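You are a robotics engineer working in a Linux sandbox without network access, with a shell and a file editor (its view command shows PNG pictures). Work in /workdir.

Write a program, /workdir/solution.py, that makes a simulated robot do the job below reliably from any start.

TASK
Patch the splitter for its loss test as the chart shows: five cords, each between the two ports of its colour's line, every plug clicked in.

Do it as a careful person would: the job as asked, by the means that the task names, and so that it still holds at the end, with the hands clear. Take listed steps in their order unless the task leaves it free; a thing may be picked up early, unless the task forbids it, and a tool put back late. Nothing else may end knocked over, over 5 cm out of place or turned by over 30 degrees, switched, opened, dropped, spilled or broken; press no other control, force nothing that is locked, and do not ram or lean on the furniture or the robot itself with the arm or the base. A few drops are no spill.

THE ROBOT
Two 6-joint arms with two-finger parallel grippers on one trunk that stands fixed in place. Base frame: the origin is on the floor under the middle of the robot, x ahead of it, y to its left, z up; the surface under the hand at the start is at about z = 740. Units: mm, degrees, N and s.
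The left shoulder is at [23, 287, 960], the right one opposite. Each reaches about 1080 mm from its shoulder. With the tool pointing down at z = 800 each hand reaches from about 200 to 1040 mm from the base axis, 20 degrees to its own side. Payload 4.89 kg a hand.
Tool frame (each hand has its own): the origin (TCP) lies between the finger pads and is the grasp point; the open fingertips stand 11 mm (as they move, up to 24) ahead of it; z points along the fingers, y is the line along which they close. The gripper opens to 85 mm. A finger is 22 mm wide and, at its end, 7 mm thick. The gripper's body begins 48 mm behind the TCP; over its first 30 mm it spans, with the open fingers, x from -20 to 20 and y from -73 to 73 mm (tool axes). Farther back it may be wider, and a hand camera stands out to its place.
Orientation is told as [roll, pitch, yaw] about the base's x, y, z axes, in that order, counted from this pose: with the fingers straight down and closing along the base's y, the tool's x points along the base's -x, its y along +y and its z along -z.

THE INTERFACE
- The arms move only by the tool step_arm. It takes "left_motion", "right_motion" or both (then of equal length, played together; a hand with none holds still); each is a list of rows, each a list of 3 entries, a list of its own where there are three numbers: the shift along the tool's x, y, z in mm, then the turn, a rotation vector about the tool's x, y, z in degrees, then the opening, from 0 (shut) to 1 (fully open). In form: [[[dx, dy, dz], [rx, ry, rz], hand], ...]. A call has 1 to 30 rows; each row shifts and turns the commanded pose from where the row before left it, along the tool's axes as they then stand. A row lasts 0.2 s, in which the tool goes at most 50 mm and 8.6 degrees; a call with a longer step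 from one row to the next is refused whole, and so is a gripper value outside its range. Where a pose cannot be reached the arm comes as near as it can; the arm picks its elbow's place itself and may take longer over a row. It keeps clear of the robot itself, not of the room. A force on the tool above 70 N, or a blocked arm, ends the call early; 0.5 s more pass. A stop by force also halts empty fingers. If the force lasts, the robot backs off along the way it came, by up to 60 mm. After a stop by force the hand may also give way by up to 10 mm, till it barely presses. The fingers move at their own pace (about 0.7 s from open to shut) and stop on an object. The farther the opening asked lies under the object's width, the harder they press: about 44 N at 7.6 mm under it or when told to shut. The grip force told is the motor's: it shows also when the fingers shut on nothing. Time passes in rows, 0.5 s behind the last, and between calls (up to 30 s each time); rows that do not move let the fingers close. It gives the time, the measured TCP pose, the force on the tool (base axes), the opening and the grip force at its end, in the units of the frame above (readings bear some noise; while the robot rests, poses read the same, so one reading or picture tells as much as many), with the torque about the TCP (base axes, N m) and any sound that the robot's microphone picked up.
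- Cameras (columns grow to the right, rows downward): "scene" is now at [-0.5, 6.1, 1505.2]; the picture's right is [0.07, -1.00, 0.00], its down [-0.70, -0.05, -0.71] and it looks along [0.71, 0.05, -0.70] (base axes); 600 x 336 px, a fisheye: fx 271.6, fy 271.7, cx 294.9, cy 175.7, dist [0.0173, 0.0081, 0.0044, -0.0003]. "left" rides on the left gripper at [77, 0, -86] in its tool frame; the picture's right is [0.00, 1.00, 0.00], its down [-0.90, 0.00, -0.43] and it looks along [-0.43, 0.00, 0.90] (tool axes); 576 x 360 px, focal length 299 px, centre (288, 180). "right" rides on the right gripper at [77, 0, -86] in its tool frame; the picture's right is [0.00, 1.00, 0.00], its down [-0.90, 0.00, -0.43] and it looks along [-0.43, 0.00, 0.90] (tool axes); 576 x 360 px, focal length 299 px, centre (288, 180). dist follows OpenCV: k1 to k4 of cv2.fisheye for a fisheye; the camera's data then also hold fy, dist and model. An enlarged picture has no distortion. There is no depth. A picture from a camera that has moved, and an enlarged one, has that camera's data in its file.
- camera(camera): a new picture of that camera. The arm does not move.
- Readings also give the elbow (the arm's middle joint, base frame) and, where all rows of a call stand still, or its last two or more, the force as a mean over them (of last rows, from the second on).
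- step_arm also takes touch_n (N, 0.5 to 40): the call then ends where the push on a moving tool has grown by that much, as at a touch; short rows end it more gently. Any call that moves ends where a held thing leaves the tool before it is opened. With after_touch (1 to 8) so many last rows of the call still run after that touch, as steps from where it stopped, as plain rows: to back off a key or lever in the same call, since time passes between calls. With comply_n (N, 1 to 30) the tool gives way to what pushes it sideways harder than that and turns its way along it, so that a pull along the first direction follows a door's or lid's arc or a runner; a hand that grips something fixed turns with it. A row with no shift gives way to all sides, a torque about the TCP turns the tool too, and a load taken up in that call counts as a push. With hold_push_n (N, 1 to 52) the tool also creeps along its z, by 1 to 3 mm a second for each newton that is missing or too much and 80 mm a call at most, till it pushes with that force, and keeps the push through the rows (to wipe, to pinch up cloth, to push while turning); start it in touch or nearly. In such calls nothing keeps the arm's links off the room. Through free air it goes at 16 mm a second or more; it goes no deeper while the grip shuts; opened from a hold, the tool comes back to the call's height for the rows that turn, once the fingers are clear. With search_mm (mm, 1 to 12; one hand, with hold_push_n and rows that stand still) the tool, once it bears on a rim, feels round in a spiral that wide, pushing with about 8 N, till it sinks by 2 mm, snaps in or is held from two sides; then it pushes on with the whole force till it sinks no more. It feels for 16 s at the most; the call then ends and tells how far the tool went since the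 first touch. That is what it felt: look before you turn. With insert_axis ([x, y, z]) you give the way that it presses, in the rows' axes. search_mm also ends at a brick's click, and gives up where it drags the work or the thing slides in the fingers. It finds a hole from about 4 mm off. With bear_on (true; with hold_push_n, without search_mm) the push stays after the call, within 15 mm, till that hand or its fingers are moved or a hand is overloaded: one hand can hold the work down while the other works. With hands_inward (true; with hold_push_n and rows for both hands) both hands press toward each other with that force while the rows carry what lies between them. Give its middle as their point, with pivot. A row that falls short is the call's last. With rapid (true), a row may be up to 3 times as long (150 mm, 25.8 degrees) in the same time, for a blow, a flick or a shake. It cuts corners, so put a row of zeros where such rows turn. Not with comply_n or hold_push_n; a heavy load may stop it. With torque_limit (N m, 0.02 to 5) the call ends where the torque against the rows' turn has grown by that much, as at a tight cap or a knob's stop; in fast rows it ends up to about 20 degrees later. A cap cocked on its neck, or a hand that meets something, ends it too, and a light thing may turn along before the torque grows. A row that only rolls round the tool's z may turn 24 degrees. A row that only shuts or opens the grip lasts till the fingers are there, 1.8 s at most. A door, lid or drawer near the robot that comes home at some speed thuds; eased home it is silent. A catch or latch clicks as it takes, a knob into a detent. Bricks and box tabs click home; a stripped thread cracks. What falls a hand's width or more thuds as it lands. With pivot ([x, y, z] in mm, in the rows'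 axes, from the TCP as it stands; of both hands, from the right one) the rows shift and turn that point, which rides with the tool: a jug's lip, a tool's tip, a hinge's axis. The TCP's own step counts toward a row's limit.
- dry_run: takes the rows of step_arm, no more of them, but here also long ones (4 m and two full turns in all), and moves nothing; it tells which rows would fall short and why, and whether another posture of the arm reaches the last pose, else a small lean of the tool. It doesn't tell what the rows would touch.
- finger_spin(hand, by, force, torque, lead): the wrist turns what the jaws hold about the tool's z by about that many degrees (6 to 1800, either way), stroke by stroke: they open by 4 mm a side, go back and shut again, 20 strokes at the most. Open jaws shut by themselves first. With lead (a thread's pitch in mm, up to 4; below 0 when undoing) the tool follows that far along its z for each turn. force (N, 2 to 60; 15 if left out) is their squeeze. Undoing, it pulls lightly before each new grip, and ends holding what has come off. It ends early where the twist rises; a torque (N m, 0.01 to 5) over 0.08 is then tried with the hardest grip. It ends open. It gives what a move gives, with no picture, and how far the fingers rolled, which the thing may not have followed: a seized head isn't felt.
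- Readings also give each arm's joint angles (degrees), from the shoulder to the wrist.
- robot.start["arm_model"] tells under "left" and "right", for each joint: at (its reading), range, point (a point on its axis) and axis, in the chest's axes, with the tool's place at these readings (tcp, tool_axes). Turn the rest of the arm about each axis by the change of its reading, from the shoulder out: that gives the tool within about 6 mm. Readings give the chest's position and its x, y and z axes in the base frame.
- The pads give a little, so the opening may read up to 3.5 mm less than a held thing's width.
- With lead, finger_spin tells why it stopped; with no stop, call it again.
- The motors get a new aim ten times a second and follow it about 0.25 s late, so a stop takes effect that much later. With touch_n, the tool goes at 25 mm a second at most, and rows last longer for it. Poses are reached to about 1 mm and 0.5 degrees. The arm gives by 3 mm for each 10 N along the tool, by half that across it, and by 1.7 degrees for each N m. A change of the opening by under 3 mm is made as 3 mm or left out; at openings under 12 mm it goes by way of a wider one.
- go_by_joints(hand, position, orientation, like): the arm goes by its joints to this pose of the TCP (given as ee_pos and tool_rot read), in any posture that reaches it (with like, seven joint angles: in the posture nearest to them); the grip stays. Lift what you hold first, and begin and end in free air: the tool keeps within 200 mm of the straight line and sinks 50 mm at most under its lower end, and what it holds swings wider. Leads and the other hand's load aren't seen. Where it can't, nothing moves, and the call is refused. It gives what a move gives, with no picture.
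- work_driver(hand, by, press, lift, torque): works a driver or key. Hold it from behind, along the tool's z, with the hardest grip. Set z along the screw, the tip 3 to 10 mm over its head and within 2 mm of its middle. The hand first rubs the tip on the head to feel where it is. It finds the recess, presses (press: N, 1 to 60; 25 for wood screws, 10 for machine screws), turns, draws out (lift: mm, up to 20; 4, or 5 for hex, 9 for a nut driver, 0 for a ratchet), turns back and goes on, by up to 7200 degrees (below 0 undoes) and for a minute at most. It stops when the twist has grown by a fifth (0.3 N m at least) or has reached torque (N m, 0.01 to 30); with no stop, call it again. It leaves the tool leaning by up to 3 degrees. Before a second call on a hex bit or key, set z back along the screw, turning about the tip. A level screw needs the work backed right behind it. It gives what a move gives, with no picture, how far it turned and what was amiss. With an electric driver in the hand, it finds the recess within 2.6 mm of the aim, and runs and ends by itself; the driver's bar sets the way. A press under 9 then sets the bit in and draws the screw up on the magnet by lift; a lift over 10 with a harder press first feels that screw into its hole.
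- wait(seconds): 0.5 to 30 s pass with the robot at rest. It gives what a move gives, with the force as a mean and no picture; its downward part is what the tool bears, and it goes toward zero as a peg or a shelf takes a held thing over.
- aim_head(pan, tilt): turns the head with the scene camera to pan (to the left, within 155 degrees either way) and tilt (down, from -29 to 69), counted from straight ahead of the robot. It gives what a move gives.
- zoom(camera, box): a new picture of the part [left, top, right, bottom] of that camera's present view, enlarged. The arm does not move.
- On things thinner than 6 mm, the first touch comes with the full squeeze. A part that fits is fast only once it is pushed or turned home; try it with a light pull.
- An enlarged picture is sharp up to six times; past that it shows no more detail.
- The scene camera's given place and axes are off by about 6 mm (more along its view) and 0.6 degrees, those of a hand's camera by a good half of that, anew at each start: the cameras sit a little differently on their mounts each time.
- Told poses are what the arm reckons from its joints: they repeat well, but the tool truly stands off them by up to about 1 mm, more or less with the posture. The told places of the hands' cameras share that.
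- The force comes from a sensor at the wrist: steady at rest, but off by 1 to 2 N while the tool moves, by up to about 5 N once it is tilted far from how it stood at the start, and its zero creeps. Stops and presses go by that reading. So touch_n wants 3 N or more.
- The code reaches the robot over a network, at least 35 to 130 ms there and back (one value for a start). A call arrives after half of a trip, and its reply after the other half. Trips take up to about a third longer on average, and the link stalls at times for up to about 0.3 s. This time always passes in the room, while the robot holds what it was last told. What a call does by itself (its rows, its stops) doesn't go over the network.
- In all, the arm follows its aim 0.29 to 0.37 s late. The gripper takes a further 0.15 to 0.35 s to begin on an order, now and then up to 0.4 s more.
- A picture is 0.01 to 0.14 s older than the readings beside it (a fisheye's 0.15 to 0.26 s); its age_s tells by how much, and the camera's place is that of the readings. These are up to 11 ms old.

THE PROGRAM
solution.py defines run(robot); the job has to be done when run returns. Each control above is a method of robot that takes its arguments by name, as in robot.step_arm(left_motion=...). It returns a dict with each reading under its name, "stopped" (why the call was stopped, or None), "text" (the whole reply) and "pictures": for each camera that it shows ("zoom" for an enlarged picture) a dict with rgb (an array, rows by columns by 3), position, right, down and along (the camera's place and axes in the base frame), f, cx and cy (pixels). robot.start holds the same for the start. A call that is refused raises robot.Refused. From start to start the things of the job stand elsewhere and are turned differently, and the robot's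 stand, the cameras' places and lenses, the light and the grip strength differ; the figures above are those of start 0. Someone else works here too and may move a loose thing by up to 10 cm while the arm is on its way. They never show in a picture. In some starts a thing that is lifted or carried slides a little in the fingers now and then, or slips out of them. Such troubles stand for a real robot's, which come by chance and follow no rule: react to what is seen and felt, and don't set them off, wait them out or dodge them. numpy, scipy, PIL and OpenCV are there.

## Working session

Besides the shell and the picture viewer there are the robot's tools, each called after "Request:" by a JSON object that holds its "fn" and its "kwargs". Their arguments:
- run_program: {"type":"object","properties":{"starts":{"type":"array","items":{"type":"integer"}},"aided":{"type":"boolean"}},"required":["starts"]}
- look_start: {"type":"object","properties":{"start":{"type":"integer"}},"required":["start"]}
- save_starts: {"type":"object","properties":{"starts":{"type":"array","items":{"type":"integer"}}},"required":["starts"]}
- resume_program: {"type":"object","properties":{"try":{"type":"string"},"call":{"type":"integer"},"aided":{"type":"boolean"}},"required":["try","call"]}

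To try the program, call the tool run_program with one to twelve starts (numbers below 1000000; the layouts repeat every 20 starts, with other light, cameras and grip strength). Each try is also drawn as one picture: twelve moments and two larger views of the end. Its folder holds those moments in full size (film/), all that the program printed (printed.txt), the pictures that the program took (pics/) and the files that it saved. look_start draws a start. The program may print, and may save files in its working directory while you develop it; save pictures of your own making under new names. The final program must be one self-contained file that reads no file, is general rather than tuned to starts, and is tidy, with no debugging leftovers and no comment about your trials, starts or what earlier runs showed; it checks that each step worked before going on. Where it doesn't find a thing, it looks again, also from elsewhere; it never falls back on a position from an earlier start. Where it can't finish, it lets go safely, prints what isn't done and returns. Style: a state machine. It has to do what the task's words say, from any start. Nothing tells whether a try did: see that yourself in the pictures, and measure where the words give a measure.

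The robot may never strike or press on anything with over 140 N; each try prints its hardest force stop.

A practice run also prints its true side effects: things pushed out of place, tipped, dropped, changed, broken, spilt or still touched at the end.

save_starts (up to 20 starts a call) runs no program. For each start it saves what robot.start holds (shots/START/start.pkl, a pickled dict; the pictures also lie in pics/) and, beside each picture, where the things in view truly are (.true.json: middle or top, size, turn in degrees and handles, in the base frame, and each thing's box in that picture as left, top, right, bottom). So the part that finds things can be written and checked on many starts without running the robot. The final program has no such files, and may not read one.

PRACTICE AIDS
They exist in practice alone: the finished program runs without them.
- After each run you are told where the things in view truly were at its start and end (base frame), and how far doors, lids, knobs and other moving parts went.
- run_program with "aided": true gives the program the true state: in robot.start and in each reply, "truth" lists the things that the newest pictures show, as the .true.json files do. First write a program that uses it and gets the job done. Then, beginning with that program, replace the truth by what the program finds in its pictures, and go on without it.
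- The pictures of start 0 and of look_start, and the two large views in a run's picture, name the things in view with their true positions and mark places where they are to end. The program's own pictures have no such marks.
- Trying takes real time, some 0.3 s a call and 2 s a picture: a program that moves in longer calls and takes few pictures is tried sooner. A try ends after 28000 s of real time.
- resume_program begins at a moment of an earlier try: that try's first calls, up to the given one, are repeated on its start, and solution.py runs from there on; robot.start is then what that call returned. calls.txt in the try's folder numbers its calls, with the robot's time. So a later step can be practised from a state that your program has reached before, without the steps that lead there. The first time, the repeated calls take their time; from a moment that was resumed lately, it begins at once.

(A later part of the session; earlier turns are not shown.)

```bash
cd /workdir && cat src/f_job.py | tail -n +421; cat dev/hook.py dev/exp2.py dev/build.sh
```

```text
            raise Setback(f"the two views of the {plug.colour} plug disagree")
        if plug.place[2] < hand.bench + BODY_HALF[1] + 2.0 and abs(plug.dip) < 3.0:
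            plug.place = in_line[0].on_plane(in_line[0].project(plug.place), (hand.bench + BODY_HALF[1]) * UP)
            plug.axes = euler(0.0, 0.0, plug.yaw)
        self.obstacles = [plug_corners(other) for other in seen if other is not guess and other.score > 0.6]
        ways = self.ways_to_take(plug, [aslant, in_line])
        if tries % (len(ways) + 1) == len(ways):
            return self.inspect_cord
        self.entry, self.grip_at = ways[tries % (len(ways) + 1)]
        return self.grasp

    def inspect_cord(self):
        """Finds a place on its cord by which a plug that leaves the fingers no room can be drawn out."""
        hand, plug = self.hand, self.plug
        shots = []
        for aside in (-50.0, 50.0):
            place = hand.within_reach(self.above(plug.at(-50.0, aside), 190.0))
            hand.go(place, (hand.nearest_yaw(place, plug.yaw), 0.0, 0.0))
            shots.append(self.hand_shot(hand, plug.at(-70.0), 1.2))
        course = trace_cord(shots, plug)
        options = []
        for step in range(1, len(course) - 2):
            point, yaw = course[step][0], bearing(course[step - 1][0] - course[step + 2][0])
            along = -BOOT_LENGTH - 6.0 * (step + 1)
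            if point[2] < self.bench + 25.0 and self.has_room(point, yaw):
                beside = Plug(plug.colour, point, euler(0.0, 0.0, yaw)).at(*np.mgrid[-12:13:2, -14:15:2])
                clutter = min(view.sample(sum(masks[colour] for colour in COLOURS), beside).mean()
                              for view, masks in shots)
                options.append((60.0 * clutter + step, along, point, yaw))
        if not options:
            raise Setback(f"the fingers have no room round the {plug.colour} plug or its cord")
        _, along, point, yaw = min(options, key=lambda option: option[0])
        self.plug = Plug(plug.colour, point - along * heading(yaw), euler(0.0, 0.0, yaw))     # as if the cord lay straight
        self.entry = self.grip_at = along
        return self.grasp

    def has_room(self, point, yaw):
        """Whether the fingers can come down round a point."""
        tips = self.above(point, 1.0)
        return (self.reaches(self.hand, tips) and not fouls(tips, yaw, self.fixtures(), 2.5)
                and not fouls(tips, yaw, self.obstacles, 0.0))

    def ways_to_take(self, plug, shots):
        """Pairs of places along the plug, best first: where to come down, and where to shut.

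        From ahead of the nose the fingers push a crossing cord off the body. By its boot a plug
        can only be moved to a better place.
        """
        along = np.arange(-50.0, 60.0)
        crossed = cords_across(shots, plug, along)

        def is_bare(at):
            return not crossed[np.abs(along - at) <= FINGER_HALF + 1.5].any()

        forward, backward = GRIP_ALONG + np.arange(0.0, 46.0, 3.0), np.arange(-15.0, -31.0, -3.0)
        swept = forward[np.cumprod([self.has_room(plug.at(at), plug.yaw) for at in forward]).astype(bool)]
        boot = [at for at in backward if self.has_room(plug.at(at), plug.yaw)]
        ways = ([(at, GRIP_ALONG) for at in swept if is_bare(at)][:1] + [(at, at) for at in boot if is_bare(at)][:1]
                + [(at, at) for at in swept[:1]] + [(at, at) for at in boot[:1]])
        return list(dict.fromkeys(ways))

    def grasp(self):
        """Comes down round the plug, shuts the fingers and checks what they hold."""
        hand, plug = self.hand, self.plug
        place = self.above(plug.at(self.entry), TIP_AHEAD + 13.0)
        lean = -4.0 if self.ahead(place) < 56.0 else 0.0        # lifts the gripper's front over the boxes
        angles = np.array([hand.nearest_yaw(place, plug.yaw), lean, 0.0])
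        place += TIP_AHEAD * math.sin(math.radians(lean)) * heading(plug.yaw)
        hand.go(self.above(place, CARRY_HEIGHT), angles, 25.0)
        hand.go(place, angles, 10.0, touch_n=TUG)
        hand.settle(place, angles)
        felt = hand.feel_down(hand.bench)
        if felt > max(hand.bench + 4.5, plug.place[2]):
            raise Setback(f"the fingers came down on something beside the {plug.colour} plug")
        hand.shift((0.9 + max(hand.force[2], 0.0) / ARM_STIFFNESS) * UP, 2.0)
        if self.entry != self.grip_at:
            hand.shift((self.grip_at - self.entry) * heading(plug.yaw), 4.0, touch_n=TUG)
        hand.set_opening(0.0)
        if hand.opening > 10.2 and hand.tips < hand.bench + 3.0:        # a cord beside the plug is caught
            hand.set_opening(STRADDLE)
            hand.shift((hand.bench + 3.5 - hand.tips) * UP, 2.0)
            hand.set_opening(0.0)
        if not hand.holding:
            raise Setback(f"the fingers shut on nothing at the {plug.colour} plug")
        if abs(felt - hand.bench) < 1.2:
            plug.place[2] += felt - hand.bench
        self.held = hand.in_tool(Plug(plug.colour, plug.place, euler(0.0, plug.dip, hand.angles[0])))
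        self.held.place[1] = 0.0
        self.held_bias = None
        if self.grip_at == GRIP_ALONG and 8.4 < hand.opening < 10.2 and self.see_held() and self.can_insert():
            return self.carry if self.serves(hand, self.port) else self.move_aside
        return self.move_aside

    def see_held(self):
        """Measures how the plug sits in the fingers. The first picture is the later ones' reference."""
        hand = self.hand
        guess = hand.in_room(self.held)
        view = hand.look(guess.at(8.0), 3.0)
        face = find_top_face(view, guess)
        if face is None:
            return False
        if self.held_bias is None:
            plug, self.held_bias = fit_held(view, guess, face, (3.0, 1.0, 0.3, 3.0), (0.1, 0.4, 0.3, 0.05))
        else:
            plug, _ = fit_held(view, guess, face, (2.0, 0.5, 2.0, 10.0), (0.05, 0.12, 0.05, 0.05), self.held_bias)
        self.held = hand.in_tool(plug)
        return True

    def levelling_pitch(self):
        """The tool's pitch that makes the held plug level."""
        return -math.degrees(math.asin(self.held.axes[2, 0]))

    def can_insert(self):
        """Whether the plug is held well enough, with its nose free, to be pushed home."""
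        grip_along = self.held.place[0]
        return -5.0 < grip_along < 3.0 and self.held.place[2] < 26.0 and -24.0 < self.levelling_pitch() < 10.0

    def carry_to(self, goal, yaw, height):
        """Lifts the plug and takes it over `goal`; a cord that goes taut stops it."""
        hand = self.hand
        start, goal = self.above(hand.place, height), self.above(goal, height)
        angles = (hand.nearest_yaw(goal, yaw), 0.0, 0.0)
        poses = [(start, None)]
        if norm(goal - start) > 200.0 and self.partner(self.port) not in self.done:
            lane = max(self.ahead(start), 130.0)        # keeps the towed plug off the boxes
            asides = np.interp([0.2, 0.9], [0.0, 1.0], [self.aside(start), self.aside(goal)])
            poses += [(self.spot(lane, aside, height), angles) for aside in asides]
        hand.follow(poses + [(goal, angles)], 15.0, touch_n=TUG)

    def carry(self):
        mouth, yaw = self.hand.ports[self.port]
        self.carry_to(mouth - STAND_OFF * heading(yaw), yaw, CARRY_HEIGHT)
        return self.insert

    def insert(self):
        """Offers the plug to its port; where it meets the rim, it tries close by."""
        hand = self.hand
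        mouth, yaw = hand.ports[self.port]
        way = heading(yaw)
        for attempt, (left, up) in enumerate(AIM_OFFSETS):
            if attempt % 3 == 0:
                hand.go(self.above(mouth - STAND_OFF * way, CARRY_HEIGHT), None, 10.0)
                if not (hand.holding and self.see_held() and self.can_insert()):
                    raise Setback(f"the {self.held.colour} plug has moved in the fingers")
            angles = np.array([yaw, np.clip(self.levelling_pitch(), -18.0, 3.0), 0.0])
            place = (mouth + left * heading(yaw + 90.0) + up * UP - 5.0 * way
                     - tool_axes(*angles) @ self.held.at(BODY_LENGTH))
            if attempt % 3 == 0:
                hand.follow([(self.above(place - 10.0 * way, CARRY_HEIGHT), angles), (place - 6.0 * way, angles)],
                            10.0, touch_n=TUG)
            hand.go(place, angles, 3.0)
            hand.settle(place, angles)
            if self.press_home(2.0):
                return self.release
            if self.depth_in_port() > HOME_DEPTH - 3.0:         # deep without a click: it slid in the fingers
                home = self.seated(self.port, hand)
                out = standing_out(hand.look(home.at(8.0), 3.0), home)
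                if out < HOME_DEPTH - 2.5:
                    self.plug = Plug(home.colour, home.at(-out), home.axes)
                    return self.press_again
                self.draw_back()
                break
            self.draw_back()
        raise Setback(f"the {self.held.colour} plug does not go into port {PORT_NAMES[self.port]}")

    def depth_in_port(self):
        mouth, yaw = self.hand.ports[self.port]
        return float((self.hand.in_room(self.held).at(BODY_LENGTH) - mouth) @ heading(yaw))

    def draw_back(self):
        self.hand.shift(-(max(self.depth_in_port(), 0.0) + 8.0) * heading(self.yaw), 3.0)

    def press_home(self, rim_depth):
        """Pushes the held plug along its port as far as it goes, and eases off; tells whether it clicked.

        Up to `rim_depth` the plug may be on the port's rim, so it is pushed only lightly.
        """
        hand = self.hand
        way, ease = heading(hand.ports[self.port][1]), hand.force
        hand.shift((HOME_DEPTH + 1.0 - self.depth_in_port()) * way, 1.5, touch_n=TOUCH)
        clicked, trail = "snap" in hand.reply["text"], []
        for _ in range(18):
            trail.append((self.depth_in_port(), float((ease - hand.force) @ way)))
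            stopped = hand.shift(2.0 * way, 1.0)
            clicked = clicked or "snap" in hand.reply["text"]
            depth, push = self.depth_in_port(), float((ease - hand.force) @ way)
            slack = [deep for deep, force in trail if force < push - (3.0 if clicked else 10.0)]
            halted = bool(slack) and depth - slack[-1] < 0.6
            enough = 10.0 if clicked else PROBE_PUSH if depth < rim_depth else HARDEST_PUSH - 12.0
            if (stopped or push > HARDEST_PUSH - 7.0 or (halted and push > enough)
                    or depth > HOME_DEPTH + (1.5 if clicked else 2.5)):
                break
        hand.shift((hand.force - ease) / ARM_STIFFNESS * [1.0, 1.0, 0.5], 2.0)
        return clicked

    def release(self):
        hand = self.hand
        self.done.add(self.port)
        self.tried, self.phantoms, self.idle_rounds = [], [], 0
        print(f"The {self.held.colour} plug is in {PORT_NAMES[self.port]}.")
        hand.set_opening(STRADDLE)
        hand.shift(20.0 * UP - 5.0 * heading(self.yaw), 10.0)
        return self.look

    def move_aside(self):
        """Takes the held plug to a bare spot from which its port's hand can take it."""
        hand, mate = self.hand, self.partner(self.port)
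        servers = [other for other in self.hands if self.serves(other, self.port)]
        tether = self.seated(mate).at(-BOOT_LENGTH) if mate in self.done else None
        spot = self.free_spot([hand] if hand in servers else self.hands, hand.place, tether=tether)
        far = norm((spot - hand.place) * FLAT) > 90.0 and self.held.place[0] > -BOOT_LENGTH
        height = CARRY_HEIGHT if far else max(hand.place[2] - self.bench, TIP_AHEAD + 8.0)
        yaw = self.yaw + (0.0 if far else np.clip(wrap(hand.angles[0] - self.yaw), -25.0, 25.0))
        self.carry_to(spot + self.held.place[0] * heading(yaw), yaw, height)
        self.laid = self.port
        return self.lay_down

    def lay_down(self):
        """Lowers what the fingers hold onto the bench, clear of the ports, and lets go."""
        hand = self.hand
        if hand.tips > self.bench + 20.0:
            hand.shift(min(self.ahead(hand.place) - STAND_OFF, 0.0) * heading(self.yaw), 10.0, touch_n=TUG)
        hand.shift(min(self.bench + 12.0 - hand.tips, 0.0) * UP, 10.0, touch_n=TUG)
        hand.feel_down(hand.bench)
        hand.shift(1.0 * UP, 2.0)
        hand.set_opening(STRADDLE)
        return self.look

    # ---- states: checking, backing off and ending

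    def verify(self):
        """Looks at every plugged port; a plug that is gone or stands out is done again."""
        backed_out = []
        for hand, groups in zip(self.hands, (PORT_GROUPS[:2], PORT_GROUPS[2:])):
            for group in groups:
                middle = np.mean([self.seated(port, hand).place for port in group], 0)
                hand.go(hand.within_reach(self.above(middle, BOX_HEIGHT + 45.0)), (self.yaw, 0.0, 0.0))
                view, masks = self.hand_shot(hand, middle, 2.6)
                for port in group:
                    plug = self.seated(port, hand)
                    out = standing_out(view, plug)
                    plug.place = plug.at(-out)
                    if not shows_boot(view, masks, plug):
                        self.done.discard(port)
                    elif out > 2.0 and port not in self.pressed_again:
                        backed_out.append((port, hand, plug))
            self.park(hand)
        if not backed_out:
            return self.finish if len(self.done) == len(PORT_NAMES) else self.look
        self.port, self.hand, self.plug = backed_out[0]
        self.pressed_again.add(self.port)
        angles, place = np.array([self.plug.yaw, 0.0, 0.0]), self.plug.at(SHOULDER_GRIP - 2.0)
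        self.hand.grip = STRADDLE / FULL_OPENING
        self.hand.follow([(self.above(place, BOX_HEIGHT + 45.0), angles), (self.above(place, CARRY_HEIGHT), angles)])
        self.hand.settle(self.above(place, CARRY_HEIGHT), angles)
        return self.press_again

    def press_again(self):
        """Takes the boot of a plug that stands out of its port, and pushes on the back of its body."""
        hand, plug = self.hand, self.plug
        angles, place = np.array([plug.yaw, 0.0, 0.0]), plug.at(SHOULDER_GRIP - 2.0, 0.0, TIP_AHEAD - 5.0)
        self.done.discard(self.port)
        hand.set_opening(STRADDLE)
        hand.go(place, angles, 3.0)
        hand.set_opening(0.0)
        self.held = hand.in_tool(Plug(plug.colour, plug.at(-2.0), plug.axes))
        if not hand.holding:
            raise Setback(f"the {plug.colour} plug has fallen out of port {PORT_NAMES[self.port]}")
        if self.press_home(-2.0) or self.depth_in_port() > HOME_DEPTH - 1.0:
            return self.release
        self.draw_back()
        raise Setback(f"the {plug.colour} plug does not click into port {PORT_NAMES[self.port]}")

    def recover(self):
        """Puts down what is held, frees the fingers and starts over with a new look."""
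        self.idle_rounds += 1
        if self.idle_rounds > PATIENCE:
            return self.finish
        if any(hand.bench is None for hand in self.hands):
            return self.survey
        if self.hand is None:
            return self.look
        if self.hand.holding:
            snagged = self.hand.reply["stopped"] is not None
            return self.lay_down if snagged else self.move_aside
        self.hand.set_opening(STRADDLE)
        return self.look

    def finish(self):
        """Lets go of everything and takes both hands clear."""
        if self.hand is not None and self.hand.holding:
            self.lay_down()
        for hand in self.hands:
            self.park(hand)
            hand.set_opening(FULL_OPENING)
        return None


def run(robot):
    Job(robot).run()


import pickle as _pk, time as _time
_last = {}
import builtins as _bi
_logf = open('log.txt', 'w')
def _log(*a, **k): _bi.print(*a, **k, file=_logf, flush=True)
def print(*a, **k):
    _log(*a, **k)
    if str(a[0]).startswith(('Done', 'Not done')): _bi.print(*a, **k)
def _r(v, n=1): return np.round(np.array(v, float), n).tolist()
def _truth(colour, near):
    tr = [t for t in _last.get('truth', []) if t['name'] == colour + ' cord plug']
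    if not tr: return None
    return min(tr, key=lambda t: norm(np.array(t['centre']) - near))
def _ts(t): return '' if t is None else f"T {t['centre']} y{wrap(t['yaw'] + 90):.0f} t{t['tilt']} {t['foot_top_z']}"
class _Spy:
    def __init__(s, r): s._r = r; s.start = r.start; s.Refused = r.Refused; s.n = _BASE
    def __getattr__(s, k):
        def call(**kw):
            o = getattr(s._r, k)(**kw); s.n += 1; _last['n'] = s.n
            if 'pictures' in o and o['pictures']: _last['truth'] = o.get('truth', [])
            if 'clock' in o: _last['t'] = o['clock']
            for l in o.get('text', '').split('\n'):
                if l.startswith('heard') and 'snap' not in l: print('   !', s.n, l)
            st = o.get('stopped')
            if st and not ('touch_n' in kw and kw['touch_n'] == TOUCH and 'push' in st + 'push' and 'left the' not in st): print('   !', s.n, st[:150])
            return o
        return call
def _wrap(name, before=None, after=None):
    orig = getattr(Job, name)
    def f(self, *a):
        if before: before(self, *a)
        out = None
        try:
            out = orig(self, *a); return out
        finally:
            if after: after(self, out, *a)
    f.__name__ = name
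    setattr(Job, name, f)
def _save(self):
    print('--- call', _last.get('n'), 't', _last.get('t'))
    d = {k: v for k, v in self.__dict__.items() if k in ('ports', 'yaw', 'chart', 'done', 'head_mount', 'depth', 'bench')}
    d['hands'] = [{k: getattr(h, k) for k in ('mount', 'white', 'ports', 'bench', 'posture', 'camera_place', 'camera_axes')} for h in self.hands]
    _pk.dump(d, open(f"state_{_last['n']:04d}.pkl", 'wb'))
_wrap('look', _save)
_wrap('solve_ports', None, lambda s, o, h, *a: print('ports', h.side, _r(h.mount, 2), [_r(h.ports[p][0]) for p in (0, 1, 6) if p in h.ports], [len(x[2]) for x in h.sightings], 'z', _r(a[0][0, 2] - PORT_HEIGHT)))
_wrap('search', lambda s: print('SEARCH', [(p.colour, _r(p.place[:2], 0), round(p.yaw), round(float(p.score), 2)) for p in s.loose]))
_wrap('choose', None, lambda s, o: o and print('>>>', s.plug.colour, PORT_NAMES[s.port], s.hand.side, 'at a', round(s.ahead(s.plug.place)), 'r', round(275 - s.aside(s.plug.place)), 'minscore', round(float(min(p.score for p in s.loose)), 2)))
_wrap('inspect', None, lambda s, o: print('  fit', _r(s.plug.at(2.0)), 'y', round(s.plug.yaw), 'dip', round(s.plug.dip), 's', round(float(s.plug.score), 2), _ts(_truth(s.plug.colour, s.plug.place)), 'way', s.entry, s.grip_at))
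_wrap('grasp', None, lambda s, o: print('  grasp', _last['n'], 'tips', _r(s.hand.tips - s.hand.bench), 'op', s.hand.opening, o and o.__name__))
def _seen(s, o):
    t = _truth(s.held.colour, s.hand.place)
    print('  held', _last['n'], o, _r(s.held.place), 'p', round(s.levelling_pitch(), 1), '' if t is None else f"T {_r((np.array(t['centre']) - s.hand.place) @ s.hand.axes + [2, 0, 0])} t{t['tilt']}")
_wrap('see_held', None, _seen)
_trail = []
_sh = Hand.shift
def _shift(h, *a, **k):
    o = _sh(h, *a, **k)
    j = _last.get('job')
    if j: _trail.append('%.1f/%.0f%s' % (j.depth_in_port(), (_last['ease'] - h.force) @ heading(j.yaw), '*' * ('snap' in h.reply['text'])))
    return o
Hand.shift = _shift
def _pb(s, *a): _trail.clear(); _last['job'] = s; _last['ease'] = s.hand.force
def _pa(s, o, *a):
    _last['job'] = None
    print('  press', _last['n'], o, ' '.join(_trail), 'off', _r((s.hand.in_room(s.held).at(BODY_LENGTH) - s.hand.ports[s.port][0])[1:]), 'F', _r(s.hand.force, 0))
_wrap('press_home', _pb, _pa)
_wrap('inspect_cord', None, lambda s, o: print('  cord', _last['n'], s.entry, _r(s.plug.at(s.entry)), round(s.plug.yaw)))
_wrap('press_again', lambda s: print('  PRESS AGAIN', _last['n']))
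_wrap('lay_down', None, lambda s, o: print('  laid', _last['n'], _r(s.hand.place, 0)))
_so = standing_out
def standing_out(v, home):
    out = _so(v, home); print(' out', home.colour[:3], round(out, 1), end=';'); return out
_BASE = 0
def run(robot):
    spy = _Spy(robot)
    if _RESUME:
        s0 = _pk.load(open(_RESUME.rsplit('/', 1)[0] + '/start.pkl', 'rb'))
        spy.start = {**s0, **{k: v for k, v in robot.start.items() if k != 'pictures' and 'joint' not in k}}
    else: s0 = dict(robot.start)
    _pk.dump(s0, open('start.pkl', 'wb'))
    job = Job(spy)
    if _RESUME:
        d = _pk.load(open(_RESUME, 'rb'))
        for h, hd in zip(job.hands, d.pop('hands')): h.__dict__.update(hd); h.grip = STRADDLE / FULL_OPENING
        job.__dict__.update(d)
        job.head = View(robot.camera(camera='scene')['pictures']['scene'])
        job.survey = job.look
    job.run()
_RESUME = None

# experiment: lift whole cords out and lay them down at the right
_ORDER = [('green', (500, 280), (720, -60)), ('blue', (400, 270), (620, -30)), ('brown', (200, 250), (620, 250))]
def _ra(self, r, a, h): return self.spot(a, self.aside(self.ports[0]) - r, h)
def _snap(self, name, target, times=2.6):
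    v = self.head_look(target, times)
    cv2.imwrite(f'x_{_last["n"]:03d}_{name}.png', v.rgb[..., ::-1].astype(np.uint8))
def _choose(self):
    if not _ORDER: return self.finish
    plugs = [p for p in self.loose if p.colour == _ORDER[0][0]]
    self.plug = min(plugs, key=lambda p: self.aside(p.place))
    self.port = self.chart[self.plug.colour][1]; self.hand = self.hands[1]
    return self.inspect
def _lift(self):
    hand = self.hand
    colour, A, B = _ORDER.pop(0)
    over = self.plug.at(-90.0)
    ang = (hand.angles[0], 0, 0)
    hand.go(self.above(hand.place, 70), ang, 15.0)
    for h in (200, 300, 400, 490):
        hand.go(self.above(over, h), ang, 15.0, touch_n=TUG); print('   F', h, _r(hand.force, 2))
        _snap(self, f'{colour}{h}', self.above(over, 170))
    a, b = _ra(self, *A, 0), _ra(self, *B, 0)
    yaw = bearing(b - a); ang = (yaw, 0, 0)
    hand.go(self.above(a + 60 * heading(yaw), 490), ang, 15.0)
    _snap(self, f'{colour}hang', self.above(a, 170))
    hand.go(self.above(a + 70 * heading(yaw), 410), ang, 15.0)
    _snap(self, f'{colour}touch', self.above(a, 170))
    hand.follow([(self.above(a + 200 * heading(yaw), 280), ang), (self.above(b, CARRY_HEIGHT), ang)], 15.0)
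    hand.shift(min(self.bench + 12.0 - hand.tips, 0.0) * UP, 10.0, touch_n=TUG)
    hand.feel_down(hand.bench); hand.shift(1.0 * UP, 2.0); hand.set_opening(STRADDLE)
    self.park(hand)
    _snap(self, f'{colour}laid', _ra(self, 400, 150, 0))
    return self.look
Job.choose = _choose; Job.carry = _lift; Job.move_aside = _lift
Job.search = lambda self: self.choose
_RESUME = '/workdir/runs/016_start47/state_0048.pkl'; _BASE = 48
#!/bin/bash
cd /workdir; cat src/[a-f]_*.py $1 > solution.py; python3 -m py_compile solution.py && wc -l solution.py
```

```bash
cd /workdir && cat src/d_plugs.py; cat dev/top.py dev/brief.py dev/sub.py dev/m.py dev/pic.py; ls runs
```

```text
class Plug:
    """Where a plug is: `place` is the middle of its body's back, `axes` its own axes."""

    def __init__(self, colour, place, axes, score=0.0):
        self.colour, self.place, self.axes, self.score = colour, np.array(place, float), axes, score

    def at(self, along, aside=0.0, above=0.0):
        """The point, or the points, with these coordinates in the plug's own axes."""
        return self.place + np.stack(np.broadcast_arrays(along, aside, above), -1) @ self.axes.T

    @property
    def yaw(self):
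        return bearing(self.axes[:, 0])

    @property
    def dip(self):
        """Degrees by which the nose points down."""
        return -math.degrees(math.asin(self.axes[2, 0]))


def colour_masks(view, white, blur=0.7):
    """How surely each pixel has each cord's colour (0 to 1), and whether it is nearly black."""
    tint = np.log((cv2.GaussianBlur(view.rgb, (0, 0), blur) + 6.0) / (white + 6.0)).astype(np.float32)
    red, green, blue = tint[..., 0], tint[..., 1], tint[..., 2]
    rust, gold = red - green, green - blue
    warm = ramp(rust - 0.12 * gold, 0.15, 0.1) * ramp(gold, 0.06, 0.1)
    bright = ramp(red + 0.5 * (red - blue), 0.2, 0.2)
    return {"blue": ramp(blue - red, 0.23, 0.16) * ramp(-gold, 0.04, 0.08),
            "green": ramp(-rust, 0.18, 0.14) * ramp(gold, 0.06, 0.08),
            "yellow": ramp(gold, 0.3, 0.2) * ramp(rust, -0.04, 0.08) * (1.0 - warm) * ramp(red, -1.0, 0.3),
            "orange": warm * bright,
            "brown": warm * (1.0 - bright),
            "black": ramp(-tint.max(2), 1.35, 0.3)}


def shades_of(colour):
    """The masks in which a colour shows: orange in the shade passes for brown, and the other way round."""
    return ("orange", "brown") if colour in ("orange", "brown") else (colour,)


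def boot_radius(along):
    return np.interp(along, *np.array(BOOT_RADII[::-1]).T)


def find_plugs(view, masks, bench, allowed):
    """Plugs that lie on the bench where `allowed(points)` holds, best first."""
    level = UP * (bench + BODY_HALF[1])
    per_mm = view.f / norm(view.on_plane(np.array(view.rgb.shape[1::-1]) / 2.0, level) - view.position)
    depth = cv2.distanceTransform((masks["blue"] > 0.5).astype(np.uint8), cv2.DIST_L2, 3)
    rows, columns = np.nonzero(depth > 2.3 * per_mm)
    seeds = view.on_plane(np.c_[columns, rows], level)
    seeds = seeds[np.unique((seeds[:, :2] / 1.5).round(), axis=0, return_index=True)[1]]
    seeds = seeds[allowed(seeds)][:3000]
    if not len(seeds):
        return []
    slant = (seeds - view.position) / (view.position[2] - level[2]) * [1.0, 1.0, 0.0]

    def share(mask, axes, along, aside, outward=None, height=0.0):
        points = seeds[:, None] + np.c_[along - BODY_LENGTH / 2, aside] @ axes[:, :2].T
        if outward is not None:
            normals = outward @ axes[:, :2].T
            points = points + np.abs(slant @ normals.T)[..., None] * normals * height
        return view.sample(mask, points).mean(1)

    body = np.mgrid[2:23:4, -3:4:3].reshape(2, -1)
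    boot = np.mgrid[-20:-2:3, -1:2:1].reshape(2, -1)
    sides = np.mgrid[2:23:4, -1:2:2].reshape(2, -1)
    necks = np.mgrid[-20:-5:3, -1:2:2].reshape(2, -1)
    scores = []
    yaws = np.arange(0.0, 360.0, 5.0)
    for yaw in yaws:
        axes = euler(0.0, 0.0, yaw)
        inside = share(masks["blue"], axes, *body)
        beside = share(masks["blue"], axes, sides[0], sides[1] * 6.8,
                       np.c_[0 * sides[1], sides[1]], BODY_HALF[1])
        ahead = share(masks["blue"], axes, np.full(3, BODY_LENGTH + 2.5), np.array([-3.0, 0.0, 3.0]),
                      np.tile([1.0, 0.0], (3, 1)), BODY_HALF[1])
        row = []
        for colour in COLOURS:
            filled = share(masks[colour], axes, boot[0], boot[1] * (boot_radius(boot[0]) - 1.5))
            spilt = share(np.maximum(masks[colour], masks["blue"]), axes, necks[0],
                          necks[1] * (boot_radius(necks[0]) + 2.0), np.c_[0 * necks[1], necks[1]], 1.5)
            row.append(inside * filled - 0.4 * beside - 0.25 * ahead - 0.4 * spilt)
        scores.append(row)
    scores = np.array(scores)
    best = scores.reshape(-1, len(seeds)).max(0)
    plugs = []
    for seed in np.argsort(-best):
        if best[seed] < 0.4:
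            break
        yaw, colour = np.unravel_index(scores[:, :, seed].argmax(), scores.shape[:2])
        axes = euler(0.0, 0.0, yaws[yaw])
        plug = Plug(COLOURS[colour], seeds[seed] - axes[:, 0] * BODY_LENGTH / 2, axes, best[seed])
        if not any(overlaps(plug, other) for other in plugs):
            plugs.append(plug)
    return plugs


def overlaps(plug, other):
    """Whether the middle of one plug's body falls within the other plug."""
    along, aside, _ = (plug.at(BODY_LENGTH / 2) - other.place) @ other.axes
    return -BOOT_LENGTH < along < BODY_LENGTH + 3.0 and abs(aside) < 6.5


def block(back, front, half):
    return np.array([[x, y * half[0], z * half[1]] for x in (back, front) for y in (-1, 1) for z in (-1, 1)])


def rings(radii):
    angles = np.arange(12) * math.pi / 6
    return np.vstack([np.c_[np.full(12, x), r * np.cos(angles), r * np.sin(angles)] for x, r in radii])


BLUE_PARTS = (block(0.0, BODY_LENGTH - NOSE_LENGTH, BODY_HALF),
              block(BODY_LENGTH - NOSE_LENGTH, BODY_LENGTH, NOSE_HALF))
BOOT_PARTS = (rings(BOOT_RADII), rings(((-BOOT_LENGTH, CORD_RADIUS), (-BOOT_LENGTH - 9.0, CORD_RADIUS))))
TAIL_ROOM = rings(((0.0, 5.5), (-BOOT_LENGTH, 4.5), (-BOOT_LENGTH - 26.0, 9.0)))    # holds its boot and cord


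def outline_distance(view, parts, plug, pixels):
    """How far pixels lie outside the outline of convex parts of a plug, in mm."""
    distances = []
    for part in parts:
        shown = view.project(plug.place + part @ plug.axes.T)
        hull = shown[cv2.convexHull(shown.astype(np.float32), returnPoints=False).ravel()]
        edges = np.roll(hull, -1, 0) - hull
        normals = np.c_[edges[:, 1], -edges[:, 0]] / (np.linalg.norm(edges, axis=1)[:, None] + 1e-9)
        distances.append((pixels @ normals.T - (hull * normals).sum(1)).max(1))
    return np.min(distances, 0) * view.local(plug.place)[2] / view.f


def fit_plug(shots, guess, slack):
    """Fits a plug's outline to (view, masks) pairs, starting from `guess`.

    `slack` tells how far the plug may be from the guess: mm along the base's axes, then
    degrees about its own. The result's score is the share of the outline that agrees.
    """
    def posed(x):
        return Plug(guess.colour, guess.place + x[:3], guess.axes @ turn(x[3:6]))

    def gather(view, masks, plug, band):
        shown = view.project(plug.place + np.vstack(BLUE_PARTS + BOOT_PARTS[:1]) @ plug.axes.T)
        per_mm = view.f / view.local(plug.place)[2]
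        low = np.clip(shown.min(0) - band * per_mm, 0, view.rgb.shape[1::-1]).astype(int)
        high = np.clip(shown.max(0) + band * per_mm, 0, view.rgb.shape[1::-1]).astype(int)
        step = max(1, round(per_mm * band / 7.0))
        pixels = np.mgrid[low[0]:high[0]:step, low[1]:high[1]:step].reshape(2, -1).T
        near = np.minimum(np.abs(outline_distance(view, BLUE_PARTS, plug, pixels)),
                          np.abs(outline_distance(view, BOOT_PARTS[:1], plug, pixels))) < band
        pixels = pixels[near]
        seen = {name: mask[pixels[:, 1], pixels[:, 0]] for name, mask in masks.items()}
        own = sum(seen[colour] for colour in shades_of(guess.colour))
        others = sum(seen[colour] for colour in COLOURS) - own - seen["blue"] * (guess.colour != "blue")
        hidden = np.maximum(others, seen["black"] * (1.0 - seen["blue"]))
        return view, pixels, seen["blue"], own, np.clip(1.0 - hidden, 0.0, 1.0)

    def misfit(x, samples, softness):
        plug = posed(x)
        parts = []
        for view, pixels, blue, own, weight in samples:
            body = ramp(x[6] - outline_distance(view, BLUE_PARTS, plug, pixels), 0.0, softness)
            boot = ramp(x[6] - outline_distance(view, BOOT_PARTS, plug, pixels), 0.0, softness)
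            if guess.colour == "blue":
                parts.append((np.maximum(body, boot) - blue) * weight)
                continue
            if (view.position - plug.place) @ plug.axes[:, 0] < 0.0:
                body = body * (1.0 - boot)
            else:
                boot = boot * (1.0 - body)
            parts += [(body - blue) * weight, (boot - own) * weight]
        return np.concatenate(parts)

    x = np.zeros(7)
    for band, softness in ((5.0, 4.0), (2.5, 1.6), (1.3, 0.6)):
        samples = [gather(view, masks, posed(x), band) for view, masks in shots]
        count = sum(len(sample[1]) for sample in samples)
        if count < 50:
            return posed(x)
        spread = np.append(slack, 0.2)
        x = least_squares(lambda x: np.concatenate([misfit(x, samples, softness) * math.sqrt(2000.0 / count),
                                                    x / spread]),
                          x, x_scale=[1, 1, 1, 5, 3, 2, 0.3], max_nfev=15).x
    plug = posed(x)
    wrong = (np.abs(misfit(x, samples, 0.6)) > 0.6).sum()
    plug.score = 1.0 - 2.0 * wrong / max(sum(sample[4].sum() for sample in samples), 1.0)
    return plug


def top_edges(view, plug):
    """Sharp edges across the top of a plug, as (places along it, rise of blue there, change of colour)."""
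    along = np.arange(-14.0, 42.0, 0.04)
    strip = view.sample(view.rgb, plug.at(along[:, None], np.linspace(-2.8, 2.8, 41), BODY_HALF[1]))
    slope = 15.0 * ndimage.gaussian_filter1d(np.sqrt(strip.mean(1)), 6.0, axis=0, order=1)
    slope -= ndimage.median_filter(slope, (101, 1))        # takes out the soft edges of shadows
    change = np.linalg.norm(slope, axis=1)
    edges = (change == ndimage.maximum_filter1d(change, 49)) & (change > 0.2)
    return along[edges], slope[edges, 2], change[edges]


def find_top_face(view, guess):
    """Pixels on the rear, nose, right and left edge of a held plug's top face; or None."""
    along, rise, change = top_edges(view, guess)
    faces = []
    for nose, sharpness in zip(along, change):
        for rear, step in [*zip(along, rise), (nose - TOP_FACE[0], 0.25)]:      # shade can hide the rear edge
            if rear < 12.0 and step > 0.0 and abs(nose - rear - 22.0) < 9.0:
                between = change[(along > rear + 0.5) & (along < nose)].max(initial=0.0)
                faces.append((min(step, sharpness) + 0.2 * step + 0.1 * sharpness - between
                              - 0.04 * abs(nose - rear - TOP_FACE[0]), rear, nose))
    if not faces or max(faces)[0] < 0.2:
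        return None
    _, rear, nose = max(faces)
    waist, aside = rear + np.linspace(0.25, 0.65, 41) * (nose - rear), np.arange(-7.0, 7.0, 0.02)
    section = view.sample(view.rgb[..., 2], guess.at(waist[:, None], aside, BODY_HALF[1])).mean(0)
    slope = ndimage.gaussian_filter1d(section, 8.0, order=1)
    right, left = aside[np.argmax(slope * (aside < -2.0))], aside[np.argmin(slope * (aside > 2.0))]
    middle = (right + left) / 2.0
    return view.project(guess.at([rear, nose, waist.mean(), waist.mean()], [middle, middle, right, left],
                                 BODY_HALF[1]))


def fit_held(view, guess, face, slack, noise, bias=0.0):
    """Shifts and tilts `guess` till its top face shows at the pixels `face`.

    The face's place, length, width and middle are compared, less `bias`. Returns the plug and
    what is left over of these four measures.
    """
    def posed(x):
        return Plug(guess.colour, guess.at(*x[:3]), guess.axes @ turn([0.0, x[3], 0.0]))

    def measures(pixels):
        return np.array([pixels[0, 1], pixels[1, 1] - pixels[0, 1], pixels[2, 0] - pixels[3, 0],
                         pixels[2:, 0].mean()]) * view.local(guess.place)[2] / view.f

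    def misfit(x):
        edges = posed(x).at(TOP_FACE[0] * np.array([0.0, 1.0, 0.45, 0.45]),
                            TOP_FACE[1] * np.array([0.0, 0.0, -1.0, 1.0]), BODY_HALF[1])
        return measures(face) - measures(view.project(edges))

    x = least_squares(lambda x: np.concatenate([(misfit(x) - bias) / noise, x / slack]), np.zeros(4)).x
    return posed(x), misfit(x)


def standing_out(view, home):
    """By how many mm the back of a plug in a port stands out from `home`."""
    along, rise, _ = top_edges(view, home)
    return -max(zip(rise[along < 3.0], along[along < 3.0]), default=(0.0, -HOME_DEPTH))[1]


def shows_boot(view, masks, plug):
    """Whether a boot of the plug's colour is seen where it should be."""
    boot = plug.at(np.arange(-20.0, -2.0)[:, None], np.array([-1.0, 0.0, 1.0]), 1.5)
    return view.sample(sum(masks[colour] for colour in shades_of(plug.colour)), boot).mean() > 0.35


def trace_cord(shots, plug):
    """Follows a plug's cord through two views; returns (point, yaw toward the plug) every 6 mm."""
    own = [(view, sum(masks[colour] for colour in shades_of(plug.colour))) for view, masks in shots]
    bends, slopes = (grid.ravel() for grid in np.meshgrid(np.arange(-36.0, 37.0, 3.0), np.arange(-9, 10) / 10.0))
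    point, yaw, course = plug.at(-BOOT_LENGTH), plug.yaw, []
    for _ in range(int(CORD_LENGTH / 12.0)):
        ways = np.array([slope * UP - heading(yaw + bend) for bend, slope in zip(bends, slopes)])
        points = point + ways[:, None] * np.arange(2.0, 15.0, 2.0)[:, None]
        shown = np.min([view.sample(mask, points) for view, mask in own], 0).mean(1)
        best = np.argmax(shown - 0.003 * np.abs(bends) - 0.1 * np.abs(slopes))
        if shown[best] < 0.3:
            break
        point, yaw = point + 6.0 * ways[best], yaw + bends[best]
        course.append((point, yaw))
    return course


def cords_across(shots, plug, along):
    """For places along a plug's line: whether other cords lie or hang over or close beside it."""
    places, aside, height = np.meshgrid(along, np.arange(-9.0, 9.1), np.arange(-2.0, 48.0, 3.0), indexing="ij")
    points = (plug.at(places, aside) + height[..., None] * UP).reshape(len(along), -1, 3)
    seen = []
    for view, masks in shots:
        pixels = view.project(points).reshape(-1, 2)
        body = outline_distance(view, BLUE_PARTS, plug, pixels).reshape(points.shape[:2]) < 1.5
        boot = outline_distance(view, (TAIL_ROOM,), plug, pixels).reshape(points.shape[:2]) < 0.0
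        hidden = view.sample(masks["black"], points, 1.0) * ~(body | boot)
        kin = {plug.colour} | ({"orange", "brown"} if plug.colour in ("orange", "brown", "yellow") else set())
        seen.append([np.maximum(view.sample(masks[colour], points), hidden)
                     * ~((body | boot) & (colour in kin or colour == "blue")) for colour in COLOURS])
    return (np.min(seen, 0).max(0) > 0.6).sum(1) >= 3


def cord_course(first, second):
    """The likely course of the cord between two plugs, plugs included, seen from above."""
    tails = np.array([first.at(-BOOT_LENGTH), second.at(-BOOT_LENGTH)])
    t = np.linspace(0.0, 1.0, 60)[:, None]
    for bow in np.arange(10.0, CORD_LENGTH, 10.0):
        course = ((1 - t) ** 3 * tails[0] + 3 * (1 - t) ** 2 * t * first.at(-BOOT_LENGTH - bow)
                  + 3 * (1 - t) * t ** 2 * second.at(-BOOT_LENGTH - bow) + t ** 3 * tails[1])
        if np.linalg.norm(np.diff(course, axis=0), axis=1).sum() >= CORD_LENGTH:
            break
    along = np.arange(-BOOT_LENGTH, BODY_LENGTH + 1.0, 6.0)
    return np.vstack([course, first.at(along), second.at(along)]) * FLAT


def towed(plug, leader):
    """Where a loose plug ends up once the plug at the cord's other end has gone to `leader`."""
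    way = (plug.at(-BOOT_LENGTH) - leader.at(-BOOT_LENGTH)) * FLAT
    excess = norm(way) - 0.88 * CORD_LENGTH
    if excess <= 0.0:
        return plug
    return Plug(plug.colour, plug.place - way / norm(way) * excess, plug.axes)


def plug_corners(plug):
    """Points along the upper edges of a plug."""
    along = np.arange(-BOOT_LENGTH, BODY_LENGTH + 1.0, 4.0)[:, None]
    radius = np.where(along < 0.0, boot_radius(along), BODY_HALF[0])
    return plug.at(along, radius * [-1.0, 0.0, 1.0], np.minimum(radius, BODY_HALF[1])).reshape(-1, 3)


def fouls(tips, yaw, points, margin):
    """Whether a gripper that comes down to `tips`, pointing down, meets any of the points."""
    along, aside, height = ((np.reshape(points, (-1, 3)) - tips) @ euler(0.0, 0.0, yaw)).T
    heights, lengths, widths = GRIPPER_OUTLINE.T
    return bool(np.any((height > 0.0) & (np.abs(along) < np.interp(height, heights, lengths) + margin)
                       & (np.abs(aside) < np.interp(height, heights, widths) + margin)))
"""top.py out scale run:call ... : bird's-eye mosaics of the head's two bench pictures after these calls."""
import sys,glob,pickle; sys.path.insert(0,'dev')
from util import *
import pic
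exec(open('src/a_geo.py').read())
def top(run,call,s,box=(-330,40,-440,440)):
    st=pickle.load(open(sorted(glob.glob(run+'/state_*.pkl'))[0],'rb'))
    P=pic.pics(run); mid=st['ports'].mean(0)
    fs=[f for c,f in sorted(P.items()) if c>call and abs(json.load(open(f[:-4]+'.json'))['position'][2]-1505)<60 and 'zoom' in f][:2]
    a,b=np.meshgrid(np.arange(box[1],box[0],-1/s),np.arange(box[3],box[2],-1/s),indexing='ij')
    pts=np.stack([mid[0]+a,mid[1]+b,0*a+742],-1)
    ims=[View(load(f)) for f in fs]; ims=[v.sample(v.rgb,pts,-1000) for v in ims]
    im=np.where((ims[0].min(2,keepdims=True)>=0)&((b[...,None]>30)|(ims[1].min(2,keepdims=True)<0)),ims[0],ims[1]).clip(0,255)
    im=(im/np.percentile(im,90)*215).clip(0,255).astype(np.uint8)[...,::-1].copy()
    cv2.putText(im,f'{run[-2:]}:{call}',(4,16),0,0.5,(0,0,255),2)
    return im
if __name__=='__main__':
    cols=int(sys.argv[1]); s=float(sys.argv[2]); ims=[]
    for a in sys.argv[3:]:
        run,calls=a.split(':'); run=glob.glob(f'runs/{run.replace("_","_start")}')[0]
        if calls=='all': calls=','.join(str(int(f[-8:-4])) for f in sorted(glob.glob(run+'/state_*.pkl')))
        for c in calls.split(','):
            try: ims.append(top(run,int(c),s))
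            except IndexError: pass
    while len(ims)%cols: ims.append(0*ims[0])
    cv2.imwrite('v/a.png',np.vstack([np.hstack(ims[i:i+cols]) for i in range(0,len(ims),cols)]))
"""brief.py run... : the log with plain, successful picks folded into one line."""
import sys,re
for run in sys.argv[1:]:
    print('=====',run)
    text=open(run+'/log.txt').read()
    for block in text.split('--- call ')[1:]:
        L=block.strip().split('\n')
        plain=len(L)==8 and L[-1].startswith('The ') and 'True' in L[-2] and '!' not in block
        if plain:
            m=L[1].split(); y=re.search(r'\] y (\S+)',L[2])[1]; way=L[2].split('way')[1]
            peak=max(int(x) for x in re.findall(r'/(-?\d+)',L[6].split('*')[0]))
            print(L[0].split()[0],m[1],m[2],m[3][0],'a',m[6],'r',m[8],'y',y,'' if way==' 0.5 0.5' else 'way'+way,'pk',peak,'ok')
        else:
            print(L[0]); 
            for l in L[1:]:
                l=re.sub(r'the force on the tool changed.*','touch',l)
                print('   ',l[:210])
def sub(path, pairs):
    s=open(path).read()
    for a,b in pairs:
        assert s.count(a)==1,(s.count(a),a)
        s=s.replace(a,b)
    open(path,'w').write(s)
import sys, cv2, numpy as np
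# usage: m.py out cols scale files...
out, cols, sc = sys.argv[1], int(sys.argv[2]), float(sys.argv[3])
ims=[]
for f in sys.argv[4:]:
    im=cv2.imread(f)
    im=cv2.resize(im,None,fx=sc,fy=sc,interpolation=cv2.INTER_CUBIC if sc>1 else cv2.INTER_AREA)
    cv2.putText(im,f.split('/')[-1][:-4],(4,14),0,0.5,(0,255,255),1)
    ims.append(im)
H=max(i.shape[0] for i in ims);W=max(i.shape[1] for i in ims)
ims=[cv2.copyMakeBorder(i,0,H-i.shape[0],0,W-i.shape[1],0) for i in ims]
while len(ims)%cols: ims.append(np.zeros_like(ims[0]))
cv2.imwrite(out,np.vstack([np.hstack(ims[k:k+cols]) for k in range(0,len(ims),cols)]))
"""pic.py run call [call...] -> paths of the pictures taken in those calls (or the last before)."""
import sys, glob, os
def pics(run):
    calls=[int(l.split()[0]) for l in open(f'{run}/calls.txt') if l.split()[0].isdigit() and l.split()[3].rstrip(':,') in ('zoom','camera')]
    files=sorted((f for f in glob.glob(f'{run}/pics/*.png') if not os.path.basename(f).startswith('000')), key=lambda f:int(os.path.basename(f).split('_')[0]))
    assert len(calls)==len(files),(len(calls),len(files))
    return dict(zip(calls,files))
def at(run,call):
    p=pics(run); return p[max(c for c in p if c<=call)]
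if __name__=='__main__':
    print(' '.join(at(sys.argv[1],int(c)) for c in sys.argv[2:]))
002_start1
003_start0
004_start0
005_start0
006_start0
007_start0
008_start20
008_start21
008_start22
008_start23
008_start24
008_start25
008_start26
008_start27
008_start28
008_start29
008_start30
008_start31
009_start0
010_start0
011_start0
012_start0
013_start0
014_start40
014_start41
014_start44
015_start42
016_start43
016_start45
016_start46
016_start47
016_start48
016_start49
016_start50
016_start51
017_start47
```

```bash
cd /workdir && sed -i 's/^    spy = _Spy(robot)$/    spy = _Spy(robot); _last["n"] = _BASE/' dev/hook.py && cat dev/hook.py dev/exp2.py > /tmp/h.py; dev/build.sh /tmp/h.py
```

```text
1680 solution.py
```

Request:
{"fn": "resume_program", "kwargs": {"try": "016_start47", "call": 48, "aided": true}}

```text
start 47: the program ran to its end; ended at 242 s after 104 calls; force stops 0; side effects: none; picture: runs/018_start47/film.png
truly, at the start (base frame, mm): yellow test cord middle [506.0, 40.0, 743.0]; yellow cord plug middle [609.0, 90.0, 744.0], turned -79.0 degrees; yellow cord plug middle [629.0, 40.0, 744.0], turned -80.0 degrees; blue test cord middle [504.0, -214.0, 743.0]; blue cord plug middle [602.0, -145.0, 744.0], turned -67.0 degrees; blue cord plug middle [620.0, -191.0, 745.0], turned -69.0 degrees; orange test cord middle [500.0, 145.0, 742.0]; orange cord plug middle [591.0, 217.0, 744.0], turned -64.0 degrees; orange cord plug middle [613.0, 170.0, 744.0], turned -64.0 degrees; green test cord middle [514.0, -227.0, 743.0]; green cord plug middle [632.0, -240.0, 744.0], turned -111.0 degrees; green cord plug middle [610.0, -291.0, 744.0], turned -105.0 degrees; brown test cord middle [483.0, -13.0, 743.0]; brown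 cord plug middle [598.0, -31.0, 744.0], turned -111.0 degrees; brown cord plug middle [579.0, -79.0, 744.0], turned -112.0 degrees; red sample bobbin middle [700.0, -625.0, 758.0], turned 180.0 degrees
truly, at the end (base frame, mm): yellow test cord middle [493.0, 12.0, 742.0]; blue test cord middle [574.0, -411.0, 743.0]; blue cord plug middle [456.0, -274.0, 744.0], turned 35.0 degrees; blue cord plug middle [735.0, -472.0, 748.0], turned -131.0 degrees; orange test cord middle [500.0, 145.0, 742.0]; orange cord plug middle [591.0, 217.0, 744.0], turned -64.0 degrees; orange cord plug middle [613.0, 170.0, 744.0], turned -64.0 degrees; green test cord middle [586.0, -480.0, 743.0]; green cord plug middle [452.0, -340.0, 744.0], turned 43.0 degrees; green cord plug middle [755.0, -573.0, 747.0], turned -123.0 degrees; brown test cord middle [439.0, -277.0, 743.0]; brown cord plug middle [476.0, -84.0, 744.0], turned -8.0 degrees; brown cord plug middle [444.0, -473.0, 747.0], turned 179.0 degrees; teal sample bobbin middle [530.0, -625.0, 758.0], turned 180.0 degrees; folded blue t-shirt middle [456.0, 659.0, 788.0], turned -90.0 degrees; brown sample bobbin middle [615.0, -625.0, 758.0], turned 180.0 degrees
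Not done: yellow plug into LASER, yellow plug into IN, blue plug into 1, orange plug into 2, green plug into 3, brown plug into 4, blue plug into A, orange plug into B, green plug into C, brown plug into D
```

```bash
cd /workdir; ls runs/018_start47 | head -50; cat runs/018_start47/log.txt | cut -c1-200; python3 dev/m.py v/a.png 4 0.6 runs/018_start47/x_*.png
```

```text
calls.txt
film
film.png
log.txt
pics
printed.txt
solution.py
start.pkl
state_0048.pkl
state_0081.pkl
state_0114.pkl
state_0147.pkl
x_063_green200.png
x_065_green300.png
x_067_green400.png
x_069_green490.png
x_071_greenhang.png
x_073_greentouch.png
x_081_greenlaid.png
x_096_blue200.png
x_098_blue300.png
x_100_blue400.png
x_102_blue490.png
x_104_bluehang.png
x_106_bluetouch.png
x_114_bluelaid.png
x_129_brown200.png
x_131_brown300.png
x_133_brown400.png
x_135_brown490.png
x_137_brownhang.png
x_139_browntouch.png
x_147_brownlaid.png
--- call 48 t None
  fit [611.5, -290.6, 743.7] y -15 dip 0 s 0.95 T [610.0, -291.0, 744.0] y-15 t90 [740.0, 748.0] way 0.5 0.5
  held 60 True [0.5, 0.5, 21.5] p 1.5 T [2.1, 0.3, 21.2] t90
  grasp 60 tips 0.8 op 9.6 _lift
   F 200 [0.2, 0.0, -0.3]
   F 300 [0.1, 0.5, -0.3]
   F 400 [0.6, 0.0, -0.5]
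   F 490 [0.1, 0.1, 0.2]
--- call 81 t 117.9
  fit [625.0, -196.1, 743.7] y 45 dip 0 s 0.98 T [623.0, -198.0, 744.0] y45 t90 [740.0, 748.0] way 0.5 0.5
  held 93 True [-0.2, -0.1, 23.7] p 0.3 T [2.9, -0.1, 23.4] t90
  grasp 93 tips 3.0 op 9.2 _lift
   F 200 [0.4, 0.0, 0.0]
   F 300 [0.1, 0.1, -0.5]
   F 400 [0.2, 0.3, -0.6]
   F 490 [0.5, 0.1, -0.7]
--- call 114 t 177.7
  fit [581.1, -79.6, 743.7] y -22 dip 0 s 0.95 T [579.0, -79.0, 744.0] y-22 t90 [740.0, 748.0] way 0.5 0.5
  held 126 True [1.1, 0.6, 21.5] p 1.9 T [2.8, -0.1, 21.2] t90
  grasp 126 tips 0.8 op 9.6 _lift
   F 200 [0.1, 0.2, -0.9]
   F 300 [-0.1, -0.2, -0.9]
   F 400 [0.1, 0.1, -0.6]
   F 490 [0.1, 0.0, -0.2]
--- call 147 t 237.7
Not done: yellow plug into LASER, yellow plug into IN, blue plug into 1, orange plug into 2, green plug into 3, brown plug into 4, blue plug into A, orange plug into B, green plug into C, brown plug i
```

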